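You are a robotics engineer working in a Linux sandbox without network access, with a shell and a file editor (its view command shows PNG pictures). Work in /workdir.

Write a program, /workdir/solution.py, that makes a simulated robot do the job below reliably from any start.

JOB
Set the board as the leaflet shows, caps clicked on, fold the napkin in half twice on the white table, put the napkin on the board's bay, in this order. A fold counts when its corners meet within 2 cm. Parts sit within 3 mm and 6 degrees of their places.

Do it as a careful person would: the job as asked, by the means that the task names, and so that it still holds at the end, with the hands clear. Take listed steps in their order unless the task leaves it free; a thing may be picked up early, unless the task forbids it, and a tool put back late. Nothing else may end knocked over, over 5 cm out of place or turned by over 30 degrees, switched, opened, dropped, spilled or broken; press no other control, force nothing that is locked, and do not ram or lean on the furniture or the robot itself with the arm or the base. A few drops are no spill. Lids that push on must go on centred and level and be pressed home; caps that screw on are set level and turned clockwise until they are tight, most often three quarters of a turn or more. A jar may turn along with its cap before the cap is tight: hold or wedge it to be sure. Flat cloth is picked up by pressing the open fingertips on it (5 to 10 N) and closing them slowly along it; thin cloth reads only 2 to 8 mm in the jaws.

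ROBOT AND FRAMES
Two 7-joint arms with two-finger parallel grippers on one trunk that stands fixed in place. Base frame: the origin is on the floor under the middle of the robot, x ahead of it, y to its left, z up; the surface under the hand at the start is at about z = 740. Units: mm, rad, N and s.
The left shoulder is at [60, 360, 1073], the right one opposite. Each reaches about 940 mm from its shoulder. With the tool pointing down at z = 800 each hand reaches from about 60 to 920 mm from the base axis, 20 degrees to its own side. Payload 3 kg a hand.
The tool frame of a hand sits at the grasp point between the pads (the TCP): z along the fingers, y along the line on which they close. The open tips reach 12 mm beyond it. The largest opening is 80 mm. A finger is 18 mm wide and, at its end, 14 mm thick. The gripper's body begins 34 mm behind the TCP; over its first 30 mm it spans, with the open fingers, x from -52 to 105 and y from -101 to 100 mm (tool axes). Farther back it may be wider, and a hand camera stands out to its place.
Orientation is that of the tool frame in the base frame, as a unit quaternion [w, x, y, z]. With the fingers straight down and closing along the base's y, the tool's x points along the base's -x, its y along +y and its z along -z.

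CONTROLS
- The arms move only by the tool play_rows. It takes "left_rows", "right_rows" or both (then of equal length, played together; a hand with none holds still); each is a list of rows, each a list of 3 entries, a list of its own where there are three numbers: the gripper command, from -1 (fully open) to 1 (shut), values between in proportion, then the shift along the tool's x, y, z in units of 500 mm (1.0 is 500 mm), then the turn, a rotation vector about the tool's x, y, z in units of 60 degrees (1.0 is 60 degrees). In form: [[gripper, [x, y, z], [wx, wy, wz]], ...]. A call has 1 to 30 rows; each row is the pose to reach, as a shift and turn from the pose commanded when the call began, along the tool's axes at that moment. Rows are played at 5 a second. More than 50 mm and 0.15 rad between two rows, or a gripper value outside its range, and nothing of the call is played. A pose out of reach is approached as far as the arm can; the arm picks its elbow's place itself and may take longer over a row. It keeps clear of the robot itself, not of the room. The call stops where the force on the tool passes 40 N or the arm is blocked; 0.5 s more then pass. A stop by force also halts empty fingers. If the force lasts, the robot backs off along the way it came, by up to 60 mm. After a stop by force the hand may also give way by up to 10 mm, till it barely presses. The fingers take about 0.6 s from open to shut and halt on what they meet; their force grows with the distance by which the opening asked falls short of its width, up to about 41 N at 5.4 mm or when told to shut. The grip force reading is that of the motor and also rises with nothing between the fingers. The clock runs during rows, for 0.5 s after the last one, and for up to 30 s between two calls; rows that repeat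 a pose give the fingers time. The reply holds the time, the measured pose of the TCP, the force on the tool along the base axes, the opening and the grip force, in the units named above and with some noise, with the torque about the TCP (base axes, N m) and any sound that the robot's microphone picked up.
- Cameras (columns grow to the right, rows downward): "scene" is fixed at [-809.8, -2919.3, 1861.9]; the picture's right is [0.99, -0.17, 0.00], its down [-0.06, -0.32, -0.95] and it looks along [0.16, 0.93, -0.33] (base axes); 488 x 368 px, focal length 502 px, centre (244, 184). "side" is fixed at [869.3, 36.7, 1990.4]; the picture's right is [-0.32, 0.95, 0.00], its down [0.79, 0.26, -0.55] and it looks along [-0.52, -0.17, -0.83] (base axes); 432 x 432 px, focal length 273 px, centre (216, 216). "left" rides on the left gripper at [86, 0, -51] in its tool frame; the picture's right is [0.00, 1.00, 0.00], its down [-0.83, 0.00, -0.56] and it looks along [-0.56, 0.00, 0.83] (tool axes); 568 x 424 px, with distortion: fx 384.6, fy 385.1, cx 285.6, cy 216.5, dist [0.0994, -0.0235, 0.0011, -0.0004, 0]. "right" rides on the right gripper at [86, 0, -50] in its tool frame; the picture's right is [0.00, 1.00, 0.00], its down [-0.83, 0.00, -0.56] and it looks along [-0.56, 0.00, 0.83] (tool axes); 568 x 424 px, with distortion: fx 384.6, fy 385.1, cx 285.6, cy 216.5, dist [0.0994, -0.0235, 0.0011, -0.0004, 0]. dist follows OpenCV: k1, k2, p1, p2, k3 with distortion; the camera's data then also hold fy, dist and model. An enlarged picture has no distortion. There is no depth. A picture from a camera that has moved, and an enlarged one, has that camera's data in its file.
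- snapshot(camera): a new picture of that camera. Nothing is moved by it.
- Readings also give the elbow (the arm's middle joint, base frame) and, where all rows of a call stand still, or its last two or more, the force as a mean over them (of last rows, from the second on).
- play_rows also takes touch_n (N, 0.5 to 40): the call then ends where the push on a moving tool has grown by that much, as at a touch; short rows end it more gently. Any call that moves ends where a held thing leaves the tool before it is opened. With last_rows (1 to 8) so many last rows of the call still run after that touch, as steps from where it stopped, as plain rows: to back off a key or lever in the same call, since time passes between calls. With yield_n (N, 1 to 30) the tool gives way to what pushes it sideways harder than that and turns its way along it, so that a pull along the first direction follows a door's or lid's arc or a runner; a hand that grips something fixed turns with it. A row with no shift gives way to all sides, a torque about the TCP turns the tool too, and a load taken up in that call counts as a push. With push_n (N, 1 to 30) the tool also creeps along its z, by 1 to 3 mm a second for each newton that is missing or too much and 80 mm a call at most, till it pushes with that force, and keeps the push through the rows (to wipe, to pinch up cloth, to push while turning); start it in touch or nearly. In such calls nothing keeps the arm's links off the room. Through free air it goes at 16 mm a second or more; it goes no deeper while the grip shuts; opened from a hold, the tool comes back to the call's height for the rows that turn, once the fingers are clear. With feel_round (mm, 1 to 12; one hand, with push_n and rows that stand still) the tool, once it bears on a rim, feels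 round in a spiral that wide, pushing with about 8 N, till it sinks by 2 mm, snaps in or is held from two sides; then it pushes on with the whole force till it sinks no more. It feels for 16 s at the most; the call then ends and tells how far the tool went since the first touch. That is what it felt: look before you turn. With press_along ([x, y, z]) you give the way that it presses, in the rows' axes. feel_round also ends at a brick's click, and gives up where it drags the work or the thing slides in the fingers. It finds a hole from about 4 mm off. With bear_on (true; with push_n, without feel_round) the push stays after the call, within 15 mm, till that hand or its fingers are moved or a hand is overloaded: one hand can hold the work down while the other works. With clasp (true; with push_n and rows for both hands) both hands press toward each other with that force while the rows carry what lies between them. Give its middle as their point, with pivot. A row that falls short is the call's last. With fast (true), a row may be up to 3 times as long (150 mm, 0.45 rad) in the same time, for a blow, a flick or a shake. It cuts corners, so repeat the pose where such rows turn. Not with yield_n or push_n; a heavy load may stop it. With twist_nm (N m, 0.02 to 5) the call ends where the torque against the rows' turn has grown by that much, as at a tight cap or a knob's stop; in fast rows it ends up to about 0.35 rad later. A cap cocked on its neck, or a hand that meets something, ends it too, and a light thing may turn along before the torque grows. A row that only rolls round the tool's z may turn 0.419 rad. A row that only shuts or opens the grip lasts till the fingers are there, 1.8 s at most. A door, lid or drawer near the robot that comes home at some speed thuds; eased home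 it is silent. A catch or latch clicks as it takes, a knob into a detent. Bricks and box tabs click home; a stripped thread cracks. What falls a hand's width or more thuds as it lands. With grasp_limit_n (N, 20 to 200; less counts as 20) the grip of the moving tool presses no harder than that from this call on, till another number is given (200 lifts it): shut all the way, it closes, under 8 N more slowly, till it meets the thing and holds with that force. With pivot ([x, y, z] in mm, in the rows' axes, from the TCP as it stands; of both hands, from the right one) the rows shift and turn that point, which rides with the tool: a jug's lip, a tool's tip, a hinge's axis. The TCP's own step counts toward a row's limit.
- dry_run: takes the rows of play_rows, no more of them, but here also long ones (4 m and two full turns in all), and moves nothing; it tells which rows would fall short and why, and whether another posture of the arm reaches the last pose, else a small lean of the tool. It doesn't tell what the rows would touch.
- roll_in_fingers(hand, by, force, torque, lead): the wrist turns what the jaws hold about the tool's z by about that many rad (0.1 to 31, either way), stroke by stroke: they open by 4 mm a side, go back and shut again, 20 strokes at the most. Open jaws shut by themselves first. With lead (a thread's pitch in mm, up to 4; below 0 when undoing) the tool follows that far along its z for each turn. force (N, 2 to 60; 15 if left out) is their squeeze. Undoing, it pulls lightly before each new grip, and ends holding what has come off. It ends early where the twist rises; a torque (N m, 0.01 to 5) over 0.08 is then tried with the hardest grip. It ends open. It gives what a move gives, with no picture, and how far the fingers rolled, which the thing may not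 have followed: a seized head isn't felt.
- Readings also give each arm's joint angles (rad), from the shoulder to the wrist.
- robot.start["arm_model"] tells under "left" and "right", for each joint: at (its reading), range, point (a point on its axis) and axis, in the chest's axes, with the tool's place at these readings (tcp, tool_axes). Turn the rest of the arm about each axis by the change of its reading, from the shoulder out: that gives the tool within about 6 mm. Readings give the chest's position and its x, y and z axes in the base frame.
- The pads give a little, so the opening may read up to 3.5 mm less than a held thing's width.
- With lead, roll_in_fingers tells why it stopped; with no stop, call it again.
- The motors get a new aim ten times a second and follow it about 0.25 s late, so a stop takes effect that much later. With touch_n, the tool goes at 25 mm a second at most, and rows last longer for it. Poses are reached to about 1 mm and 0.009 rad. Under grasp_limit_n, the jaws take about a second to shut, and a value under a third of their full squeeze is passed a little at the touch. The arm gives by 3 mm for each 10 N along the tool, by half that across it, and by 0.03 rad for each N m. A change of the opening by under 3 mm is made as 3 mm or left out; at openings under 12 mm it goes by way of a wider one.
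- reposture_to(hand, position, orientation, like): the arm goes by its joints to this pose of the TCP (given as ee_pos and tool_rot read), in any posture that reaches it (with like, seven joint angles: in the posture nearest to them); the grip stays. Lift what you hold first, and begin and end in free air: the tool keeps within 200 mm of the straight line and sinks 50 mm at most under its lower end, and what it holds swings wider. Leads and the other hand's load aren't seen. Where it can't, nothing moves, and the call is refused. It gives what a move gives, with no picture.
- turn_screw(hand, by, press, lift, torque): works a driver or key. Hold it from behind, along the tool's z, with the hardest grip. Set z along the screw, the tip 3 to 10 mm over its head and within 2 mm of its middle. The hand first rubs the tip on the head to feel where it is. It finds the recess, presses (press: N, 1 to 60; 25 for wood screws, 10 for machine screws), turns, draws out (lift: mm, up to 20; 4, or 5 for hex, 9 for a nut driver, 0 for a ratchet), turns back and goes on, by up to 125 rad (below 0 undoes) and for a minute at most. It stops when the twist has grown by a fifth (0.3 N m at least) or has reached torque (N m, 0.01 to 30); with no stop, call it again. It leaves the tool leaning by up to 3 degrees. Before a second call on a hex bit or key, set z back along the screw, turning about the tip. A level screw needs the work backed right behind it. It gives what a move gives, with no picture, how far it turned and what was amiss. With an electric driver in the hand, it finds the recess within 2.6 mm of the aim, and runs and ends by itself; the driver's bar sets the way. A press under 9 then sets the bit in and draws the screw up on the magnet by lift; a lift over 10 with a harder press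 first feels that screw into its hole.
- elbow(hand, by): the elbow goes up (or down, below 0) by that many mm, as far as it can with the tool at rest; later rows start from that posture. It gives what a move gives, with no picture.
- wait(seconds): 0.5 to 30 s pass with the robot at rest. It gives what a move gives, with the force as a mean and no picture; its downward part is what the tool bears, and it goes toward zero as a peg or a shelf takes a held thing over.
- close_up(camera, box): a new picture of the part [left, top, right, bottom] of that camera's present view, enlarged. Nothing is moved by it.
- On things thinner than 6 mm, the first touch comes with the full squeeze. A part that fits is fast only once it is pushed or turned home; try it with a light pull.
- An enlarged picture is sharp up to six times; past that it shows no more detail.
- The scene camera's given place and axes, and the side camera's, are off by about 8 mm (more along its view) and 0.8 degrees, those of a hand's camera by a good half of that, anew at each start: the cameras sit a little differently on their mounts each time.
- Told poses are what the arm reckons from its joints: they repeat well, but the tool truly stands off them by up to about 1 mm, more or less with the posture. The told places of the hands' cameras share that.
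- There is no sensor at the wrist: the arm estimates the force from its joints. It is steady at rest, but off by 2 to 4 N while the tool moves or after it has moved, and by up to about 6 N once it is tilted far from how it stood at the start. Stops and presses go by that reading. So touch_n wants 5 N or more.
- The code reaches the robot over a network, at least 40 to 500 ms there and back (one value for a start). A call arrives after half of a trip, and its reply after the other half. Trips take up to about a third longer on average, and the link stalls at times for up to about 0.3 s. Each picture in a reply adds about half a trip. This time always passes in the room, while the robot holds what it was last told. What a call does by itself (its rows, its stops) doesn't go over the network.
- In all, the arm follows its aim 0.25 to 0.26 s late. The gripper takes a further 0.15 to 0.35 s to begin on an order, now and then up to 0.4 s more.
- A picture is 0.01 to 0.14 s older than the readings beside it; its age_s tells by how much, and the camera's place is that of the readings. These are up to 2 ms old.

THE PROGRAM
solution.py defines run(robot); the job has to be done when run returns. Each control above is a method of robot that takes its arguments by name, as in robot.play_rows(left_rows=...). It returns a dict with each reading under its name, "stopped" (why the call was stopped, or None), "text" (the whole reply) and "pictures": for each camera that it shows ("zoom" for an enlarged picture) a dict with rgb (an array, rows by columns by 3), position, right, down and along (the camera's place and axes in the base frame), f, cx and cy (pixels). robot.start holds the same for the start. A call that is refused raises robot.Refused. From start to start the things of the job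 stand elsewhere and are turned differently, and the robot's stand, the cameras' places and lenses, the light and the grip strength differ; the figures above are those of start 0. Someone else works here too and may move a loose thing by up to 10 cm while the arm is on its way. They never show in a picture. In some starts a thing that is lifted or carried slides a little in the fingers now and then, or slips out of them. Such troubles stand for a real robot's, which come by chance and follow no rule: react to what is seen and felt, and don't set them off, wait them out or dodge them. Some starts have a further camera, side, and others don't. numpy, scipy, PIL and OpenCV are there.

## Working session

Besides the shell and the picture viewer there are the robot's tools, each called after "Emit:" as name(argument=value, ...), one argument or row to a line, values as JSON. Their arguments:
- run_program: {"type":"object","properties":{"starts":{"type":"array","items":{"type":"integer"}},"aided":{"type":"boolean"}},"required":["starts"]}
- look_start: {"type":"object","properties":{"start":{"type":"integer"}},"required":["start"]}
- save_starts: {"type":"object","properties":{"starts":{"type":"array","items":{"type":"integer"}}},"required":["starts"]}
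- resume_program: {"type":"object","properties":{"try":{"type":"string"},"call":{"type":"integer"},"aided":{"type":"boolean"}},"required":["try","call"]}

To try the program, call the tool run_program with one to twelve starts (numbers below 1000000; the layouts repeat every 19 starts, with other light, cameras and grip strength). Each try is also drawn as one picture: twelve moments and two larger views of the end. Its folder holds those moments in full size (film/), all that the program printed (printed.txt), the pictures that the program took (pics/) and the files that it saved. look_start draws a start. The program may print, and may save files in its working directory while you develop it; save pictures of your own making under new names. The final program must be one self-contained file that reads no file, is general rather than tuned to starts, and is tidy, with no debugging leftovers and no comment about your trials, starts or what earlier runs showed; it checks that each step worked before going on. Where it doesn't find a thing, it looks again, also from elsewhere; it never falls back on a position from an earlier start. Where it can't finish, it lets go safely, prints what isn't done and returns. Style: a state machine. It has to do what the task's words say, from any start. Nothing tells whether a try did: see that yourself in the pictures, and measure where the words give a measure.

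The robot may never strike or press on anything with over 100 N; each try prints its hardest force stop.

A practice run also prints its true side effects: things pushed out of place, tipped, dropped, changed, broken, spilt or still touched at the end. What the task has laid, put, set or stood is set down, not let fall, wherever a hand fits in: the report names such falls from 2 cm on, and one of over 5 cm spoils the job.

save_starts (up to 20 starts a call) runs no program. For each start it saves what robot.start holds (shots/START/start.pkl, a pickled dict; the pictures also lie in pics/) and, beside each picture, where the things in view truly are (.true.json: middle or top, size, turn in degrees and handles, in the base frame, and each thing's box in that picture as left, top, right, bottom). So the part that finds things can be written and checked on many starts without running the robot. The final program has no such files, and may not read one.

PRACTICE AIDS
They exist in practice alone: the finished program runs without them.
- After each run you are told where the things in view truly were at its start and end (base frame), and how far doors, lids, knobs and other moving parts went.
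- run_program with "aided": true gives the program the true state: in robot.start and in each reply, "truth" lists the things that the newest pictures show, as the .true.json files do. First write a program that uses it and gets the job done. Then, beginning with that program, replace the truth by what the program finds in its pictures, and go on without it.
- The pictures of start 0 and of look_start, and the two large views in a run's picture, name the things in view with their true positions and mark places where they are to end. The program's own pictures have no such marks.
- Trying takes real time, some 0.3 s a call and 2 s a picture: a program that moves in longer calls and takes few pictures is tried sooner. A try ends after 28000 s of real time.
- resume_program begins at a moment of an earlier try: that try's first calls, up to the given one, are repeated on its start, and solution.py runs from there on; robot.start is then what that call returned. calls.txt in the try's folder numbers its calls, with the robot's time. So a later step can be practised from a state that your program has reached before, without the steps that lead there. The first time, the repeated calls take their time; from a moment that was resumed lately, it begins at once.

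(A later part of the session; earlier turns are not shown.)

Emit:
run_program(
  starts=[1254,1255,1256,1257,1258,1259,1260,1261,1262,1263,1264,1265],
)

```text
start 1254: the program ran to its end; ended at 871 s after 427 calls; force stops 0; side effects: none; picture: runs/065_start1254/film.png
truly, at the start (base frame, mm): small martini glass middle [675.0, 222.0, 796.0], turned 63.0 degrees; copper cup middle [652.0, -3.0, 761.0], turned 176.0 degrees; olive dish middle [451.0, -311.0, 753.0], turned 174.0 degrees; vermouth atomiser middle [384.0, -330.0, 778.0], turned -99.0 degrees; small carafe middle [777.0, -339.0, 784.0], turned -33.0 degrees; carafe stopper middle [765.0, 179.0, 752.0], turned 30.0 degrees; atomiser cap middle [721.0, -190.0, 752.0], turned -12.0 degrees; napkin middle [478.0, 105.0, 740.0], its own corners [[345.0, 241.0, 741.0], [341.0, -19.0, 742.0], [604.0, -26.0, 741.0], [608.0, 234.0, 741.0]], 100% lying open; white table top [675.0, 410.0, 740.0], turned 90.0 degrees; board's bay top [450.0, -160.0, 753.0], turned -90.0 degrees; martini board middle [515.0, -160.0, 751.0], turned -90.0 degrees; small holder middle [660.0, 104.0, 746.0], turned -90.0 degrees; lemon bitters bottle middle [525.0, -495.0, 792.0], turned 12.0 degrees; plum bitters bottle middle [607.0, -495.0, 792.0], turned 12.0 degrees; orange bitters bottle middle [690.0, -495.0, 792.0], turned 0.0 degrees
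truly, at the end (base frame, mm): small martini glass middle [675.0, 222.0, 796.0], turned 63.0 degrees; copper cup middle [640.0, -222.0, 774.0], turned 149.0 degrees; olive dish middle [451.0, -311.0, 753.0], turned 174.0 degrees; vermouth atomiser middle [384.0, -330.0, 778.0], turned -99.0 degrees; small carafe middle [640.0, -222.0, 801.0], turned -21.0 degrees; carafe stopper middle [753.0, 117.0, 751.0], turned 76.0 degrees; atomiser cap middle [721.0, -190.0, 752.0], turned -12.0 degrees; napkin middle [478.0, 105.0, 740.0], its own corners [[345.0, 241.0, 741.0], [341.0, -19.0, 742.0], [604.0, -26.0, 741.0], [608.0, 234.0, 741.0]], 100% lying open; white table top [675.0, 410.0, 740.0], turned 90.0 degrees; board's bay top [450.0, -160.0, 753.0], turned -90.0 degrees; green dasher middle [464.0, -570.0, 772.0], turned 90.0 degrees; purple dasher middle [464.0, -620.0, 772.0], turned 90.0 degrees; red dust cap middle [412.0, -570.0, 757.0], turned 90.0 degrees; orange dasher middle [464.0, -520.0, 772.0], turned 90.0 degrees; yellow dust cap middle [412.0, -620.0, 757.0], turned 90.0 degrees; blue dust cap middle [412.0, -520.0, 757.0], turned 90.0 degrees
grasp: the stopper is not under the fingers
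Not done: stopper, glass, dish, atomiser, cap, napkin.

start 1255: the program ran to its end; ended at 635 s after 353 calls; force stops 0; side effects: none; picture: runs/065_start1255/film.png
truly, at the start (base frame, mm): small martini glass middle [709.0, 279.0, 796.0], turned 79.0 degrees; copper cup middle [762.0, 52.0, 761.0], turned 104.0 degrees; olive dish middle [568.0, -259.0, 753.0], turned -177.0 degrees; vermouth atomiser middle [781.0, -254.0, 778.0], turned -109.0 degrees; small carafe middle [774.0, -190.0, 784.0], turned -75.0 degrees; carafe stopper middle [772.0, 239.0, 752.0], turned 61.0 degrees; atomiser cap middle [604.0, 44.0, 753.0], turned -51.0 degrees; napkin middle [528.0, 155.0, 740.0], its own corners [[395.0, 291.0, 741.0], [391.0, 31.0, 742.0], [654.0, 24.0, 741.0], [658.0, 284.0, 741.0]], 100% lying open; white table top [725.0, 460.0, 740.0], turned 90.0 degrees; board's bay top [500.0, -110.0, 753.0], turned -90.0 degrees; lemon bitters bottle middle [575.0, -445.0, 792.0], turned 12.0 degrees; martini board middle [565.0, -110.0, 751.0], turned -90.0 degrees; plum bitters bottle middle [657.0, -445.0, 792.0], turned 12.0 degrees; orange bitters bottle middle [740.0, -445.0, 792.0], turned 0.0 degrees; small holder middle [710.0, 154.0, 746.0], turned -90.0 degrees; dasher holder middle [488.0, -595.0, 747.0], turned -90.0 degrees
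truly, at the end (base frame, mm): small martini glass middle [689.0, -45.0, 809.0], turned 54.0 degrees; copper cup middle [690.0, -172.0, 774.0], turned 91.0 degrees; olive dish middle [631.0, -105.0, 766.0], turned 141.0 degrees; vermouth atomiser middle [623.0, -185.0, 791.0], turned -145.0 degrees; small carafe middle [689.0, -171.0, 801.0], turned -71.0 degrees; carafe stopper middle [689.0, -171.0, 846.0], turned -71.0 degrees; atomiser cap middle [623.0, -185.0, 823.0], turned -41.0 degrees; napkin middle [479.0, -112.0, 757.0], its own corners [[443.0, -32.0, 760.0], [444.0, -33.0, 754.0], [441.0, -41.0, 755.0], [449.0, -30.0, 754.0]], 27% lying open; white table top [725.0, 460.0, 740.0], turned 90.0 degrees; board's bay top [500.0, -110.0, 753.0], turned -90.0 degrees; yellow dust cap middle [462.0, -570.0, 757.0], turned 90.0 degrees; purple dust cap middle [462.0, -620.0, 757.0], turned 90.0 degrees; purple dasher middle [514.0, -570.0, 772.0], turned 90.0 degrees; red dust cap middle [462.0, -520.0, 757.0], turned 90.0 degrees; red dasher middle [514.0, -620.0, 772.0], turned 90.0 degrees; green dasher middle [514.0, -520.0, 772.0], turned 90.0 degrees
The board is set and the napkin lies in its bay.

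start 1256: the program ran to its end; ended at 671 s after 374 calls; force stops 0; side effects: none; picture: runs/065_start1256/film.png
truly, at the start (base frame, mm): small martini glass middle [785.0, 134.0, 796.0], turned -175.0 degrees; copper cup middle [778.0, -26.0, 761.0], turned 86.0 degrees; olive dish middle [707.0, -414.0, 753.0], turned -30.0 degrees; vermouth atomiser middle [626.0, -387.0, 778.0], turned -37.0 degrees; small carafe middle [775.0, -312.0, 784.0], turned -162.0 degrees; carafe stopper middle [762.0, -199.0, 752.0], turned -86.0 degrees; atomiser cap middle [632.0, -71.0, 752.0], turned -122.0 degrees; napkin middle [508.0, 109.0, 740.0], its own corners [[383.0, 253.0, 741.0], [364.0, -6.0, 742.0], [626.0, -30.0, 741.0], [645.0, 230.0, 741.0]], 100% lying open; white table top [725.0, 360.0, 740.0], turned 90.0 degrees; board's bay top [500.0, -210.0, 753.0], turned -90.0 degrees; small holder middle [710.0, 54.0, 746.0], turned -90.0 degrees; martini board middle [565.0, -210.0, 751.0], turned -90.0 degrees; lemon bitters bottle middle [575.0, -545.0, 792.0], turned 12.0 degrees; blue dust cap middle [462.0, -570.0, 757.0], turned 90.0 degrees; orange dasher middle [514.0, -570.0, 772.0], turned 90.0 degrees; plum bitters bottle middle [657.0, -545.0, 792.0], turned 12.0 degrees
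truly, at the end (base frame, mm): small martini glass middle [691.0, -145.0, 809.0], turned 164.0 degrees; copper cup middle [691.0, -271.0, 774.0], turned 74.0 degrees; olive dish middle [631.0, -205.0, 766.0], turned 25.0 degrees; vermouth atomiser middle [624.0, -284.0, 791.0], turned -62.0 degrees; small carafe middle [691.0, -271.0, 801.0], turned -157.0 degrees; atomiser cap middle [623.0, -284.0, 824.0], turned 154.0 degrees; napkin middle [481.0, -209.0, 757.0], its own corners [[450.0, -126.0, 757.0], [452.0, -127.0, 754.0], [449.0, -136.0, 755.0], [457.0, -125.0, 754.0]], 27% lying open; white table top [725.0, 360.0, 740.0], turned 90.0 degrees; board's bay top [500.0, -210.0, 753.0], turned -90.0 degrees; blue dust cap middle [462.0, -570.0, 757.0], turned 90.0 degrees; red dust cap middle [462.0, -620.0, 757.0], turned 90.0 degrees; orange dasher middle [514.0, -570.0, 772.0], turned 90.0 degrees; green dasher middle [514.0, -620.0, 772.0], turned 90.0 degrees; yellow dust cap middle [462.0, -670.0, 757.0], turned 90.0 degrees; lemon bitters bottle middle [575.0, -545.0, 792.0], turned 12.0 degrees; purple dasher middle [514.0, -670.0, 772.0], turned 90.0 degrees
The board is set and the napkin lies in its bay.

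start 1257: the program ran to its end; ended at 796 s after 423 calls; force stops 0; side effects: none; picture: runs/065_start1257/film.png
truly, at the start (base frame, mm): small martini glass middle [855.0, 405.0, 796.0], turned -81.0 degrees; copper cup middle [835.0, 103.0, 761.0], turned 161.0 degrees; olive dish middle [632.0, -213.0, 753.0], turned -172.0 degrees; vermouth atomiser middle [541.0, -228.0, 778.0], turned -148.0 degrees; small carafe middle [847.0, -214.0, 784.0], turned 24.0 degrees; carafe stopper middle [716.0, 207.0, 753.0], turned -82.0 degrees; atomiser cap middle [866.0, -131.0, 752.0], turned -118.0 degrees; napkin middle [628.0, 205.0, 740.0], its own corners [[495.0, 341.0, 741.0], [491.0, 81.0, 742.0], [754.0, 74.0, 741.0], [758.0, 334.0, 741.0]], 100% lying open; white table top [825.0, 510.0, 740.0], turned 90.0 degrees; board's bay top [600.0, -60.0, 753.0], turned -90.0 degrees; martini board middle [665.0, -60.0, 751.0], turned -90.0 degrees; lemon bitters bottle middle [675.0, -395.0, 792.0], turned 12.0 degrees; plum bitters bottle middle [757.0, -395.0, 792.0], turned 12.0 degrees; orange bitters bottle middle [840.0, -395.0, 792.0], turned 0.0 degrees; small holder middle [810.0, 204.0, 746.0], turned -90.0 degrees; leaflet middle [1021.0, -25.0, 873.0], turned -82.0 degrees
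truly, at the end (base frame, mm): small martini glass middle [790.0, 5.0, 809.0], turned -110.0 degrees; copper cup middle [791.0, -121.0, 774.0], turned 121.0 degrees; olive dish middle [731.0, -54.0, 766.0], turned 148.0 degrees; vermouth atomiser middle [724.0, -133.0, 791.0], turned -115.0 degrees; small carafe middle [790.0, -121.0, 801.0], turned 33.0 degrees; atomiser cap middle [724.0, -133.0, 824.0], turned -147.0 degrees; napkin middle [589.0, -58.0, 756.0], its own corners [[572.0, 29.0, 761.0], [575.0, 29.0, 754.0], [574.0, 21.0, 755.0], [582.0, 30.0, 754.0]], 27% lying open; white table top [825.0, 510.0, 740.0], turned 90.0 degrees; board's bay top [600.0, -60.0, 753.0], turned -90.0 degrees; purple dust cap middle [562.0, -570.0, 757.0], turned 90.0 degrees; orange dust cap middle [562.0, -620.0, 757.0], turned 90.0 degrees; yellow dust cap middle [562.0, -520.0, 757.0], turned 90.0 degrees; red dust cap middle [562.0, -470.0, 757.0], turned 90.0 degrees; red dasher middle [614.0, -570.0, 772.0], turned 90.0 degrees; blue dasher middle [614.0, -620.0, 772.0], turned 90.0 degrees; dasher holder middle [588.0, -545.0, 747.0], turned -90.0 degrees
The board is set and the napkin lies in its bay.

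start 1258: the program ran to its end; ended at 680 s after 399 calls; force stops 0; side effects: none; picture: runs/065_start1258/film.png
truly, at the start (base frame, mm): small martini glass middle [794.0, 380.0, 796.0], turned -77.0 degrees; copper cup middle [833.0, 133.0, 761.0], turned 65.0 degrees; olive dish middle [677.0, -333.0, 753.0], turned -16.0 degrees; vermouth atomiser middle [440.0, -305.0, 778.0], turned 8.0 degrees; small carafe middle [494.0, -256.0, 784.0], turned 173.0 degrees; carafe stopper middle [669.0, 131.0, 753.0], turned -117.0 degrees; atomiser cap middle [617.0, 114.0, 753.0], turned -172.0 degrees; napkin middle [578.0, 155.0, 740.0], its own corners [[445.0, 291.0, 741.0], [441.0, 31.0, 742.0], [704.0, 24.0, 741.0], [708.0, 284.0, 741.0]], 100% lying open; white table top [775.0, 460.0, 740.0], turned 90.0 degrees; board's bay top [550.0, -110.0, 753.0], turned -90.0 degrees; martini board middle [615.0, -110.0, 751.0], turned -90.0 degrees; lemon bitters bottle middle [625.0, -445.0, 792.0], turned 12.0 degrees; plum bitters bottle middle [707.0, -445.0, 792.0], turned 12.0 degrees; orange bitters bottle middle [790.0, -445.0, 792.0], turned 0.0 degrees; small holder middle [760.0, 154.0, 746.0], turned -90.0 degrees
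truly, at the end (base frame, mm): small martini glass middle [740.0, -45.0, 809.0], turned -109.0 degrees; copper cup middle [741.0, -172.0, 774.0], turned 32.0 degrees; olive dish middle [681.0, -105.0, 766.0], turned 58.0 degrees; vermouth atomiser middle [674.0, -184.0, 791.0], turned -19.0 degrees; small carafe middle [740.0, -172.0, 801.0], turned 178.0 degrees; atomiser cap middle [674.0, -184.0, 823.0], turned 163.0 degrees; napkin middle [540.0, -112.0, 757.0], its own corners [[512.0, -27.0, 762.0], [520.0, -32.0, 754.0], [516.0, -36.0, 754.0], [523.0, -25.0, 754.0]], 27% lying open; white table top [775.0, 460.0, 740.0], turned 90.0 degrees; board's bay top [550.0, -110.0, 753.0], turned -90.0 degrees; yellow dust cap middle [512.0, -570.0, 757.0], turned 90.0 degrees; purple dust cap middle [512.0, -620.0, 757.0], turned 90.0 degrees; red dust cap middle [512.0, -520.0, 757.0], turned 90.0 degrees; orange dust cap middle [512.0, -670.0, 757.0], turned 90.0 degrees; purple dasher middle [564.0, -570.0, 772.0], turned 90.0 degrees; red dasher middle [564.0, -620.0, 772.0], turned 90.0 degrees; green dasher middle [564.0, -520.0, 772.0], turned 90.0 degrees
The board is set and the napkin lies in its bay.

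start 1259: the program ran to its end; ended at 850 s after 475 calls; force stops 0; side effects: none; picture: runs/065_start1259/film.png
truly, at the start (base frame, mm): small martini glass middle [817.0, 171.0, 796.0], turned 115.0 degrees; copper cup middle [769.0, -1.0, 761.0], turned -139.0 degrees; olive dish middle [547.0, -333.0, 753.0], turned -118.0 degrees; vermouth atomiser middle [438.0, -355.0, 778.0], turned -178.0 degrees; small carafe middle [777.0, -99.0, 784.0], turned 155.0 degrees; carafe stopper middle [727.0, 289.0, 752.0], turned 71.0 degrees; atomiser cap middle [782.0, 162.0, 752.0], turned 30.0 degrees; napkin middle [517.0, 113.0, 740.0], its own corners [[362.0, 224.0, 741.0], [402.0, -32.0, 742.0], [662.0, 5.0, 741.0], [622.0, 262.0, 741.0]], 100% lying open; white table top [725.0, 410.0, 740.0], turned 90.0 degrees; board's bay top [500.0, -160.0, 753.0], turned -90.0 degrees; martini board middle [565.0, -160.0, 751.0], turned -90.0 degrees; lemon bitters bottle middle [575.0, -495.0, 792.0], turned 12.0 degrees; plum bitters bottle middle [657.0, -495.0, 792.0], turned 12.0 degrees; orange dasher middle [514.0, -520.0, 772.0], turned 90.0 degrees; orange bitters bottle middle [740.0, -495.0, 792.0], turned 0.0 degrees; small holder middle [717.0, 124.0, 746.0], turned -83.0 degrees
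truly, at the end (base frame, mm): small martini glass middle [689.0, -94.0, 809.0], turned 93.0 degrees; copper cup middle [690.0, -222.0, 774.0], turned -178.0 degrees; olive dish middle [631.0, -156.0, 766.0], turned -101.0 degrees; vermouth atomiser middle [624.0, -233.0, 791.0], turned -131.0 degrees; small carafe middle [691.0, -222.0, 801.0], turned 148.0 degrees; atomiser cap middle [624.0, -233.0, 824.0], turned 126.0 degrees; napkin middle [481.0, -161.0, 758.0], its own corners [[447.0, -78.0, 758.0], [451.0, -83.0, 754.0], [448.0, -87.0, 755.0], [457.0, -76.0, 754.0]], 27% lying open; white table top [725.0, 410.0, 740.0], turned 90.0 degrees; board's bay top [500.0, -160.0, 753.0], turned -90.0 degrees; red dust cap middle [462.0, -570.0, 757.0], turned 90.0 degrees; yellow dust cap middle [462.0, -620.0, 757.0], turned 90.0 degrees; green dasher middle [514.0, -570.0, 772.0], turned 90.0 degrees; blue dust cap middle [462.0, -520.0, 757.0], turned 90.0 degrees; purple dasher middle [514.0, -620.0, 772.0], turned 90.0 degrees; orange dasher middle [514.0, -520.0, 772.0], turned 90.0 degrees; purple dust cap middle [462.0, -670.0, 757.0], turned 90.0 degrees
grasp: the cup is not under the fingers
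The board is set and the napkin lies in its bay.

start 1260: the program ran to its end; ended at 762 s after 461 calls; force stops 0; side effects: none; picture: runs/065_start1260/film.png
truly, at the start (base frame, mm): small martini glass middle [814.0, 234.0, 796.0], turned 113.0 degrees; copper cup middle [731.0, -46.0, 761.0], turned 79.0 degrees; olive dish middle [473.0, -387.0, 753.0], turned 62.0 degrees; vermouth atomiser middle [561.0, -405.0, 778.0], turned 94.0 degrees; small carafe middle [714.0, -374.0, 784.0], turned -126.0 degrees; carafe stopper middle [737.0, 184.0, 752.0], turned 158.0 degrees; atomiser cap middle [798.0, 13.0, 752.0], turned -44.0 degrees; napkin middle [521.0, 96.0, 740.0], its own corners [[396.0, 239.0, 741.0], [377.0, -20.0, 742.0], [639.0, -42.0, 741.0], [658.0, 217.0, 741.0]], 100% lying open; white table top [725.0, 360.0, 740.0], turned 90.0 degrees; board's bay top [500.0, -210.0, 753.0], turned -90.0 degrees; small holder middle [710.0, 54.0, 746.0], turned -90.0 degrees; martini board middle [565.0, -210.0, 751.0], turned -90.0 degrees; lemon bitters bottle middle [575.0, -545.0, 792.0], turned 12.0 degrees; plum bitters bottle middle [657.0, -545.0, 792.0], turned 12.0 degrees; orange bitters bottle middle [740.0, -545.0, 792.0], turned 0.0 degrees; leaflet middle [946.0, -193.0, 873.0], turned -94.0 degrees
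truly, at the end (base frame, mm): small martini glass middle [814.0, 234.0, 796.0], turned 113.0 degrees; copper cup middle [690.0, -272.0, 774.0], turned 6.0 degrees; olive dish middle [473.0, -387.0, 753.0], turned 62.0 degrees; vermouth atomiser middle [561.0, -405.0, 778.0], turned 94.0 degrees; small carafe middle [836.0, -473.0, 761.0], turned -58.0 degrees; carafe stopper middle [737.0, 184.0, 752.0], turned 158.0 degrees; napkin middle [521.0, 96.0, 740.0], its own corners [[396.0, 239.0, 741.0], [377.0, -20.0, 742.0], [639.0, -42.0, 741.0], [658.0, 217.0, 741.0]], 100% lying open; white table top [725.0, 360.0, 740.0], turned 90.0 degrees; board's bay top [500.0, -210.0, 753.0], turned -90.0 degrees; blue dust cap middle [462.0, -570.0, 757.0], turned 90.0 degrees; red dust cap middle [462.0, -620.0, 757.0], turned 90.0 degrees; orange dasher middle [514.0, -570.0, 772.0], turned 90.0 degrees; green dasher middle [514.0, -620.0, 772.0], turned 90.0 degrees; yellow dust cap middle [462.0, -670.0, 757.0], turned 90.0 degrees; purple dasher middle [514.0, -670.0, 772.0], turned 90.0 degrees; lemon bitters bottle middle [575.0, -545.0, 792.0], turned 12.0 degrees
carry: it slipped out of the fingers
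carry: it slipped out of the fingers
search: the carafe is nowhere to be seen
search: the carafe is nowhere to be seen
search: the carafe is nowhere to be seen
search: the carafe is nowhere to be seen
search: the carafe is nowhere to be seen
search: the carafe is nowhere to be seen
Not done: carafe, stopper, glass, dish, atomiser, cap, napkin.

start 1261: the program ran to its end; ended at 655 s after 396 calls; force stops 0; side effects: none; picture: runs/065_start1261/film.png
truly, at the start (base frame, mm): small martini glass middle [716.0, 170.0, 796.0], turned 74.0 degrees; copper cup middle [680.0, 8.0, 761.0], turned 87.0 degrees; olive dish middle [425.0, -388.0, 753.0], turned -1.0 degrees; vermouth atomiser middle [556.0, -375.0, 778.0], turned 139.0 degrees; small carafe middle [633.0, -383.0, 784.0], turned -142.0 degrees; atomiser cap middle [588.0, 165.0, 750.0], turned -163.0 degrees; napkin middle [406.0, 65.0, 740.0], its own corners [[285.0, 212.0, 741.0], [259.0, -47.0, 742.0], [520.0, -76.0, 741.0], [546.0, 182.0, 741.0]], 100% lying open; white table top [625.0, 360.0, 740.0], turned 90.0 degrees; board's bay top [400.0, -210.0, 753.0], turned -90.0 degrees; small holder middle [603.0, 88.0, 746.0], turned -77.0 degrees; plum bitters bottle middle [557.0, -545.0, 792.0], turned 12.0 degrees; lemon bitters bottle middle [475.0, -545.0, 792.0], turned 12.0 degrees; martini board middle [465.0, -210.0, 751.0], turned -90.0 degrees; orange bitters bottle middle [640.0, -545.0, 792.0], turned 0.0 degrees; leaflet middle [841.0, -189.0, 873.0], turned -93.0 degrees
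truly, at the end (base frame, mm): small martini glass middle [590.0, -144.0, 809.0], turned 46.0 degrees; copper cup middle [591.0, -272.0, 774.0], turned 110.0 degrees; olive dish middle [530.0, -206.0, 766.0], turned 11.0 degrees; vermouth atomiser middle [523.0, -283.0, 791.0], turned 140.0 degrees; small carafe middle [591.0, -272.0, 801.0], turned -130.0 degrees; atomiser cap middle [523.0, -283.0, 823.0], turned -180.0 degrees; napkin middle [378.0, -211.0, 757.0], its own corners [[344.0, -129.0, 761.0], [345.0, -132.0, 754.0], [345.0, -137.0, 755.0], [352.0, -127.0, 754.0]], 26% lying open; white table top [625.0, 360.0, 740.0], turned 90.0 degrees; board's bay top [400.0, -210.0, 753.0], turned -90.0 degrees; lemon bitters bottle middle [475.0, -545.0, 792.0], turned 12.0 degrees; orange dasher middle [414.0, -570.0, 772.0], turned 90.0 degrees; green dasher middle [414.0, -620.0, 772.0], turned 90.0 degrees; blue dust cap middle [362.0, -570.0, 757.0], turned 90.0 degrees; purple dasher middle [414.0, -670.0, 772.0], turned 90.0 degrees; red dust cap middle [362.0, -620.0, 757.0], turned 90.0 degrees; green t-shirt middle [454.0, 551.0, 753.0], its own corners (two of the hem, then the upper outer ends) [[648.0, 326.0, 742.0], [649.0, 746.0, 741.0], [329.0, 805.0, 752.0], [344.0, 318.0, 776.0]], the middle of its top edge [317.0, 562.0, 743.0], 45% lying open
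The board is set and the napkin lies in its bay.

start 1262: the program ran to its end; ended at 847 s after 401 calls; force stops 0; side effects: none; picture: runs/065_start1262/film.png
truly, at the start (base frame, mm): small martini glass middle [673.0, 282.0, 796.0], turned 179.0 degrees; copper cup middle [767.0, 4.0, 761.0], turned 90.0 degrees; olive dish middle [890.0, -330.0, 753.0], turned -113.0 degrees; vermouth atomiser middle [630.0, -324.0, 778.0], turned 69.0 degrees; small carafe middle [568.0, -312.0, 784.0], turned 20.0 degrees; carafe stopper middle [671.0, 9.0, 753.0], turned -179.0 degrees; atomiser cap middle [844.0, 197.0, 752.0], turned -22.0 degrees; napkin middle [578.0, 105.0, 740.0], its own corners [[445.0, 241.0, 741.0], [441.0, -19.0, 742.0], [704.0, -26.0, 741.0], [708.0, 234.0, 741.0]], 100% lying open; white table top [775.0, 410.0, 740.0], turned 90.0 degrees; board's bay top [550.0, -160.0, 753.0], turned -90.0 degrees; martini board middle [615.0, -160.0, 751.0], turned -90.0 degrees; small holder middle [760.0, 104.0, 746.0], turned -90.0 degrees; lemon bitters bottle middle [625.0, -495.0, 792.0], turned 12.0 degrees; orange dasher middle [564.0, -520.0, 772.0], turned 90.0 degrees; green t-shirt middle [604.0, 601.0, 753.0], its own corners (two of the hem, then the upper outer ends) [[798.0, 376.0, 742.0], [799.0, 797.0, 741.0], [479.0, 855.0, 752.0], [494.0, 368.0, 776.0]], the middle of its top edge [467.0, 612.0, 743.0], 45% lying open
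truly, at the end (base frame, mm): small martini glass middle [740.0, -95.0, 809.0], turned 152.0 degrees; copper cup middle [741.0, -221.0, 774.0], turned 145.0 degrees; olive dish middle [682.0, -155.0, 766.0], turned -163.0 degrees; vermouth atomiser middle [674.0, -233.0, 791.0], turned 78.0 degrees; small carafe middle [740.0, -221.0, 801.0], turned 26.0 degrees; atomiser cap middle [674.0, -233.0, 823.0], turned -55.0 degrees; napkin middle [542.0, -161.0, 757.0], its own corners [[523.0, -75.0, 757.0], [526.0, -74.0, 754.0], [525.0, -83.0, 755.0], [531.0, -74.0, 755.0]], 27% lying open; white table top [775.0, 410.0, 740.0], turned 90.0 degrees; board's bay top [550.0, -160.0, 753.0], turned -90.0 degrees; red dust cap middle [512.0, -570.0, 757.0], turned 90.0 degrees; yellow dust cap middle [512.0, -620.0, 757.0], turned 90.0 degrees; blue dust cap middle [512.0, -520.0, 757.0], turned 90.0 degrees; purple dust cap middle [512.0, -670.0, 757.0], turned 90.0 degrees; green dasher middle [564.0, -570.0, 772.0], turned 90.0 degrees; purple dasher middle [564.0, -620.0, 772.0], turned 90.0 degrees; orange dasher middle [564.0, -520.0, 772.0], turned 90.0 degrees
The board is set and the napkin lies in its bay.

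start 1263: the program ran to its end; ended at 879 s after 458 calls; force stops 0; side effects: none; picture: runs/065_start1263/film.png
truly, at the start (base frame, mm): small martini glass middle [783.0, 267.0, 796.0], turned 31.0 degrees; copper cup middle [823.0, 58.0, 761.0], turned -90.0 degrees; olive dish middle [782.0, -268.0, 753.0], turned -37.0 degrees; vermouth atomiser middle [449.0, -250.0, 778.0], turned 120.0 degrees; small carafe middle [695.0, -263.0, 784.0], turned -151.0 degrees; carafe stopper middle [844.0, 170.0, 752.0], turned -175.0 degrees; atomiser cap middle [661.0, 191.0, 753.0], turned -168.0 degrees; napkin middle [578.0, 155.0, 740.0], its own corners [[445.0, 291.0, 741.0], [441.0, 31.0, 742.0], [704.0, 24.0, 741.0], [708.0, 284.0, 741.0]], 100% lying open; white table top [775.0, 460.0, 740.0], turned 90.0 degrees; board's bay top [550.0, -110.0, 753.0], turned -90.0 degrees; martini board middle [615.0, -110.0, 751.0], turned -90.0 degrees; small holder middle [760.0, 154.0, 746.0], turned -90.0 degrees; lemon bitters bottle middle [625.0, -445.0, 792.0], turned 12.0 degrees
truly, at the end (base frame, mm): small martini glass middle [740.0, -45.0, 809.0], turned 7.0 degrees; copper cup middle [741.0, -172.0, 774.0], turned -126.0 degrees; olive dish middle [681.0, -105.0, 766.0], turned -17.0 degrees; vermouth atomiser middle [674.0, -184.0, 791.0], turned 150.0 degrees; small carafe middle [741.0, -173.0, 801.0], turned -145.0 degrees; atomiser cap middle [674.0, -184.0, 823.0], turned 162.0 degrees; napkin middle [534.0, -114.0, 758.0], its own corners [[503.0, -27.0, 761.0], [509.0, -38.0, 754.0], [507.0, -38.0, 754.0], [514.0, -26.0, 754.0]], 27% lying open; white table top [775.0, 460.0, 740.0], turned 90.0 degrees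; board's bay top [550.0, -110.0, 753.0], turned -90.0 degrees; yellow dust cap middle [512.0, -570.0, 757.0], turned 90.0 degrees; purple dust cap middle [512.0, -620.0, 757.0], turned 90.0 degrees; red dust cap middle [512.0, -520.0, 757.0], turned 90.0 degrees; orange dust cap middle [512.0, -670.0, 757.0], turned 90.0 degrees; purple dasher middle [564.0, -570.0, 772.0], turned 90.0 degrees; red dasher middle [564.0, -620.0, 772.0], turned 90.0 degrees; green dasher middle [564.0, -520.0, 772.0], turned 90.0 degrees
The board is set and the napkin lies in its bay.

start 1264: the program ran to its end; ended at 657 s after 382 calls; force stops 0; side effects: none; picture: runs/065_start1264/film.png
truly, at the start (base frame, mm): small martini glass middle [777.0, 265.0, 796.0], turned -62.0 degrees; copper cup middle [772.0, -3.0, 761.0], turned 90.0 degrees; olive dish middle [559.0, -376.0, 753.0], turned -140.0 degrees; vermouth atomiser middle [779.0, -314.0, 778.0], turned -68.0 degrees; small carafe middle [703.0, -343.0, 784.0], turned -47.0 degrees; carafe stopper middle [820.0, 55.0, 752.0], turned 27.0 degrees; atomiser cap middle [630.0, -24.0, 752.0], turned 112.0 degrees; napkin middle [581.0, 178.0, 740.0], its own corners [[454.0, 320.0, 741.0], [438.0, 61.0, 742.0], [700.0, 41.0, 741.0], [716.0, 300.0, 741.0]], 100% lying open; white table top [775.0, 410.0, 740.0], turned 90.0 degrees; board's bay top [550.0, -160.0, 753.0], turned -90.0 degrees; small holder middle [760.0, 104.0, 746.0], turned -90.0 degrees; martini board middle [615.0, -160.0, 751.0], turned -90.0 degrees; lemon bitters bottle middle [625.0, -495.0, 792.0], turned 12.0 degrees; plum bitters bottle middle [707.0, -495.0, 792.0], turned 12.0 degrees
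truly, at the end (base frame, mm): small martini glass middle [740.0, -94.0, 809.0], turned -89.0 degrees; copper cup middle [741.0, -221.0, 774.0], turned 95.0 degrees; olive dish middle [682.0, -154.0, 766.0], turned -70.0 degrees; vermouth atomiser middle [674.0, -233.0, 791.0], turned -85.0 degrees; small carafe middle [741.0, -222.0, 801.0], turned -39.0 degrees; atomiser cap middle [674.0, -233.0, 824.0], turned 28.0 degrees; napkin middle [538.0, -160.0, 757.0], its own corners [[511.0, -74.0, 758.0], [518.0, -81.0, 754.0], [515.0, -83.0, 754.0], [522.0, -73.0, 754.0]], 27% lying open; board's bay top [550.0, -160.0, 753.0], turned -90.0 degrees; red dust cap middle [512.0, -570.0, 757.0], turned 90.0 degrees; yellow dust cap middle [512.0, -620.0, 757.0], turned 90.0 degrees; blue dust cap middle [512.0, -520.0, 757.0], turned 90.0 degrees; purple dust cap middle [512.0, -670.0, 757.0], turned 90.0 degrees; green dasher middle [564.0, -570.0, 772.0], turned 90.0 degrees; purple dasher middle [564.0, -620.0, 772.0], turned 90.0 degrees; orange dasher middle [564.0, -520.0, 772.0], turned 90.0 degrees; dasher holder middle [538.0, -645.0, 747.0], turned -90.0 degrees
The board is set and the napkin lies in its bay.

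start 1265: the program ran to its end; ended at 730 s after 359 calls; force stops 0; side effects: none; picture: runs/065_start1265/film.png
truly, at the start (base frame, mm): small martini glass middle [633.0, 299.0, 796.0], turned -55.0 degrees; copper cup middle [674.0, -1.0, 761.0], turned 172.0 degrees; olive dish middle [507.0, -335.0, 753.0], turned 180.0 degrees; vermouth atomiser middle [647.0, -304.0, 778.0], turned 41.0 degrees; small carafe middle [742.0, -359.0, 784.0], turned -57.0 degrees; carafe stopper middle [535.0, 109.0, 753.0], turned 116.0 degrees; atomiser cap middle [726.0, -186.0, 752.0], turned -120.0 degrees; napkin middle [478.0, 105.0, 740.0], its own corners [[345.0, 241.0, 741.0], [341.0, -19.0, 742.0], [604.0, -26.0, 741.0], [608.0, 234.0, 741.0]], 100% lying open; white table top [675.0, 410.0, 740.0], turned 90.0 degrees; board's bay top [450.0, -160.0, 753.0], turned -90.0 degrees; lemon bitters bottle middle [525.0, -495.0, 792.0], turned 12.0 degrees; plum bitters bottle middle [607.0, -495.0, 792.0], turned 12.0 degrees; orange bitters bottle middle [690.0, -495.0, 792.0], turned 0.0 degrees; martini board middle [515.0, -160.0, 751.0], turned -90.0 degrees; small holder middle [660.0, 104.0, 746.0], turned -90.0 degrees; dasher holder middle [438.0, -645.0, 747.0], turned -90.0 degrees
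truly, at the end (base frame, mm): small martini glass middle [640.0, -95.0, 809.0], turned -87.0 degrees; copper cup middle [640.0, -221.0, 774.0], turned 180.0 degrees; olive dish middle [581.0, -155.0, 766.0], turned -177.0 degrees; vermouth atomiser middle [573.0, -234.0, 791.0], turned 129.0 degrees; small carafe middle [640.0, -221.0, 801.0], turned -78.0 degrees; atomiser cap middle [573.0, -234.0, 823.0], turned -90.0 degrees; napkin middle [433.0, -162.0, 758.0], its own corners [[398.0, -77.0, 762.0], [405.0, -86.0, 754.0], [402.0, -89.0, 754.0], [409.0, -76.0, 754.0]], 26% lying open; white table top [675.0, 410.0, 740.0], turned 90.0 degrees; board's bay top [450.0, -160.0, 753.0], turned -90.0 degrees; green dasher middle [464.0, -570.0, 772.0], turned 90.0 degrees; purple dasher middle [464.0, -620.0, 772.0], turned 90.0 degrees; red dust cap middle [412.0, -570.0, 757.0], turned 90.0 degrees; yellow dust cap middle [412.0, -620.0, 757.0], turned 90.0 degrees; orange dasher middle [464.0, -520.0, 772.0], turned 90.0 degrees; blue dust cap middle [412.0, -520.0, 757.0], turned 90.0 degrees; red dasher middle [464.0, -670.0, 772.0], turned 90.0 degrees
approach: the cup is not where it was seen
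The board is set and the napkin lies in its bay.
```

```bash
cd /workdir; ls runs/065_start1254/pics | grep -c png; ls runs/065_start1260/pics | grep -c png; python pz.py 065_start1254 7 0.43 28 0; cp v/a.png v/b.png; python pz.py 065_start1260 7 0.43 24 59; sed -n 286,332p src/75_setting.py
```

```text
93
142
            over_rim = max(along, abs(place.axis[2])) > 0.95 and middle[2] > BOARD_TOP
            picks = [pose_of(vec(*middle[:2], max(middle[2], low + tips_depth(tilt) + 2.5)), yaw, tilt)
                     for low in [floor] + [BOARD_TOP] * int(over_rim)
                     for tilt in (0, 12, 24, -12, -24, -36) if opening < OPEN]
            for cost, pick in self.ranked(hand, picks, opening, obstacles):
                puts = [pose_of(spot + (pick[2] - floor) * UP, angle, pick[4]) for angle in free_yaws(hand, spot)[::3]]
                for more, put in self.ranked(hand, puts, OPEN, obstacles)[:1]:
                    goal = in_base_axes(in_tool_axes(place, pick), put)
                    yield Plan(hand, pick, put, goal, False, cost + more + opening / 2), opening

    def fetch(self):
        """Bring an awkwardly lying part to the bay, where there is room to take it properly."""
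        part, arms = self.part, self.arms
        place = self.places[part.name]
        plans = [] if place.upright else [plan for hand in HANDS for plan in self.rough_plans(hand)]
        self.plan, opening = next((plan for plan in sorted(plans, key=lambda plan: plan[0].cost)[:25]
                                   if self.feasible(plan[0])), (None, None))
        if self.plan is None:
            return self.drag
        hand, pick, put = self.plan.hand, self.plan.pick, self.plan.put
        self.travel(hand, shifted(pick, 90 * UP))
        arms.grip(hand, opening, opening)
        self.lose(part, place.foot)
        if arms.move(hand, pick, step=5, touch_n=8):
            raise Failed(f"the {part.name} is not between the fingers")
        arms.grip(hand, 0, 0, grasp_limit_n=28)
        if arms.width(hand) < 4:
            raise Failed(f"the fingers missed the {part.name}")
        self.held, self.origin = in_tool_axes(place, pick), None
        way = route(hand, pick, shifted(put, MARGIN * UP), self.bulk(), self.obstacles(without=part.name), 0.8)
        arms.move(hand, *way, step=15)
        arms.move(hand, shifted(put, -2 * UP), step=3, touch_n=6)
        return self.release

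    def drag(self):
        """Set the shut fingertips on a lying part that no hand gets round, and draw it towards a free spot."""
        part, arms = self.part, self.arms
        place, obstacles = self.places[part.name], self.obstacles(without=part.name)
        top = place.point(part.height / 2) + part.radius * UP
        pull = 30 * level(heading(self.free_spots()[0] - top))
        options = []
        for hand in HANDS:
            poses = [pose_of(top, yaw, tilt) for yaw in free_yaws(hand, top) for tilt in span(24, 12)]
            poses = [shifted(pose, -12 * axes_of(pose)[:, 2]) for pose in poses]
            poses = [pose for pose in poses if clearance(carried(hand_points(0), [pose]) + pull, obstacles)[0] > 2.5]
            options += [(cost + abs(pose[4]), hand, pose) for cost, pose in self.ranked(hand, poses, 0, obstacles)]
        if abs(place.axis[2]) > 0.5 or not options:
```

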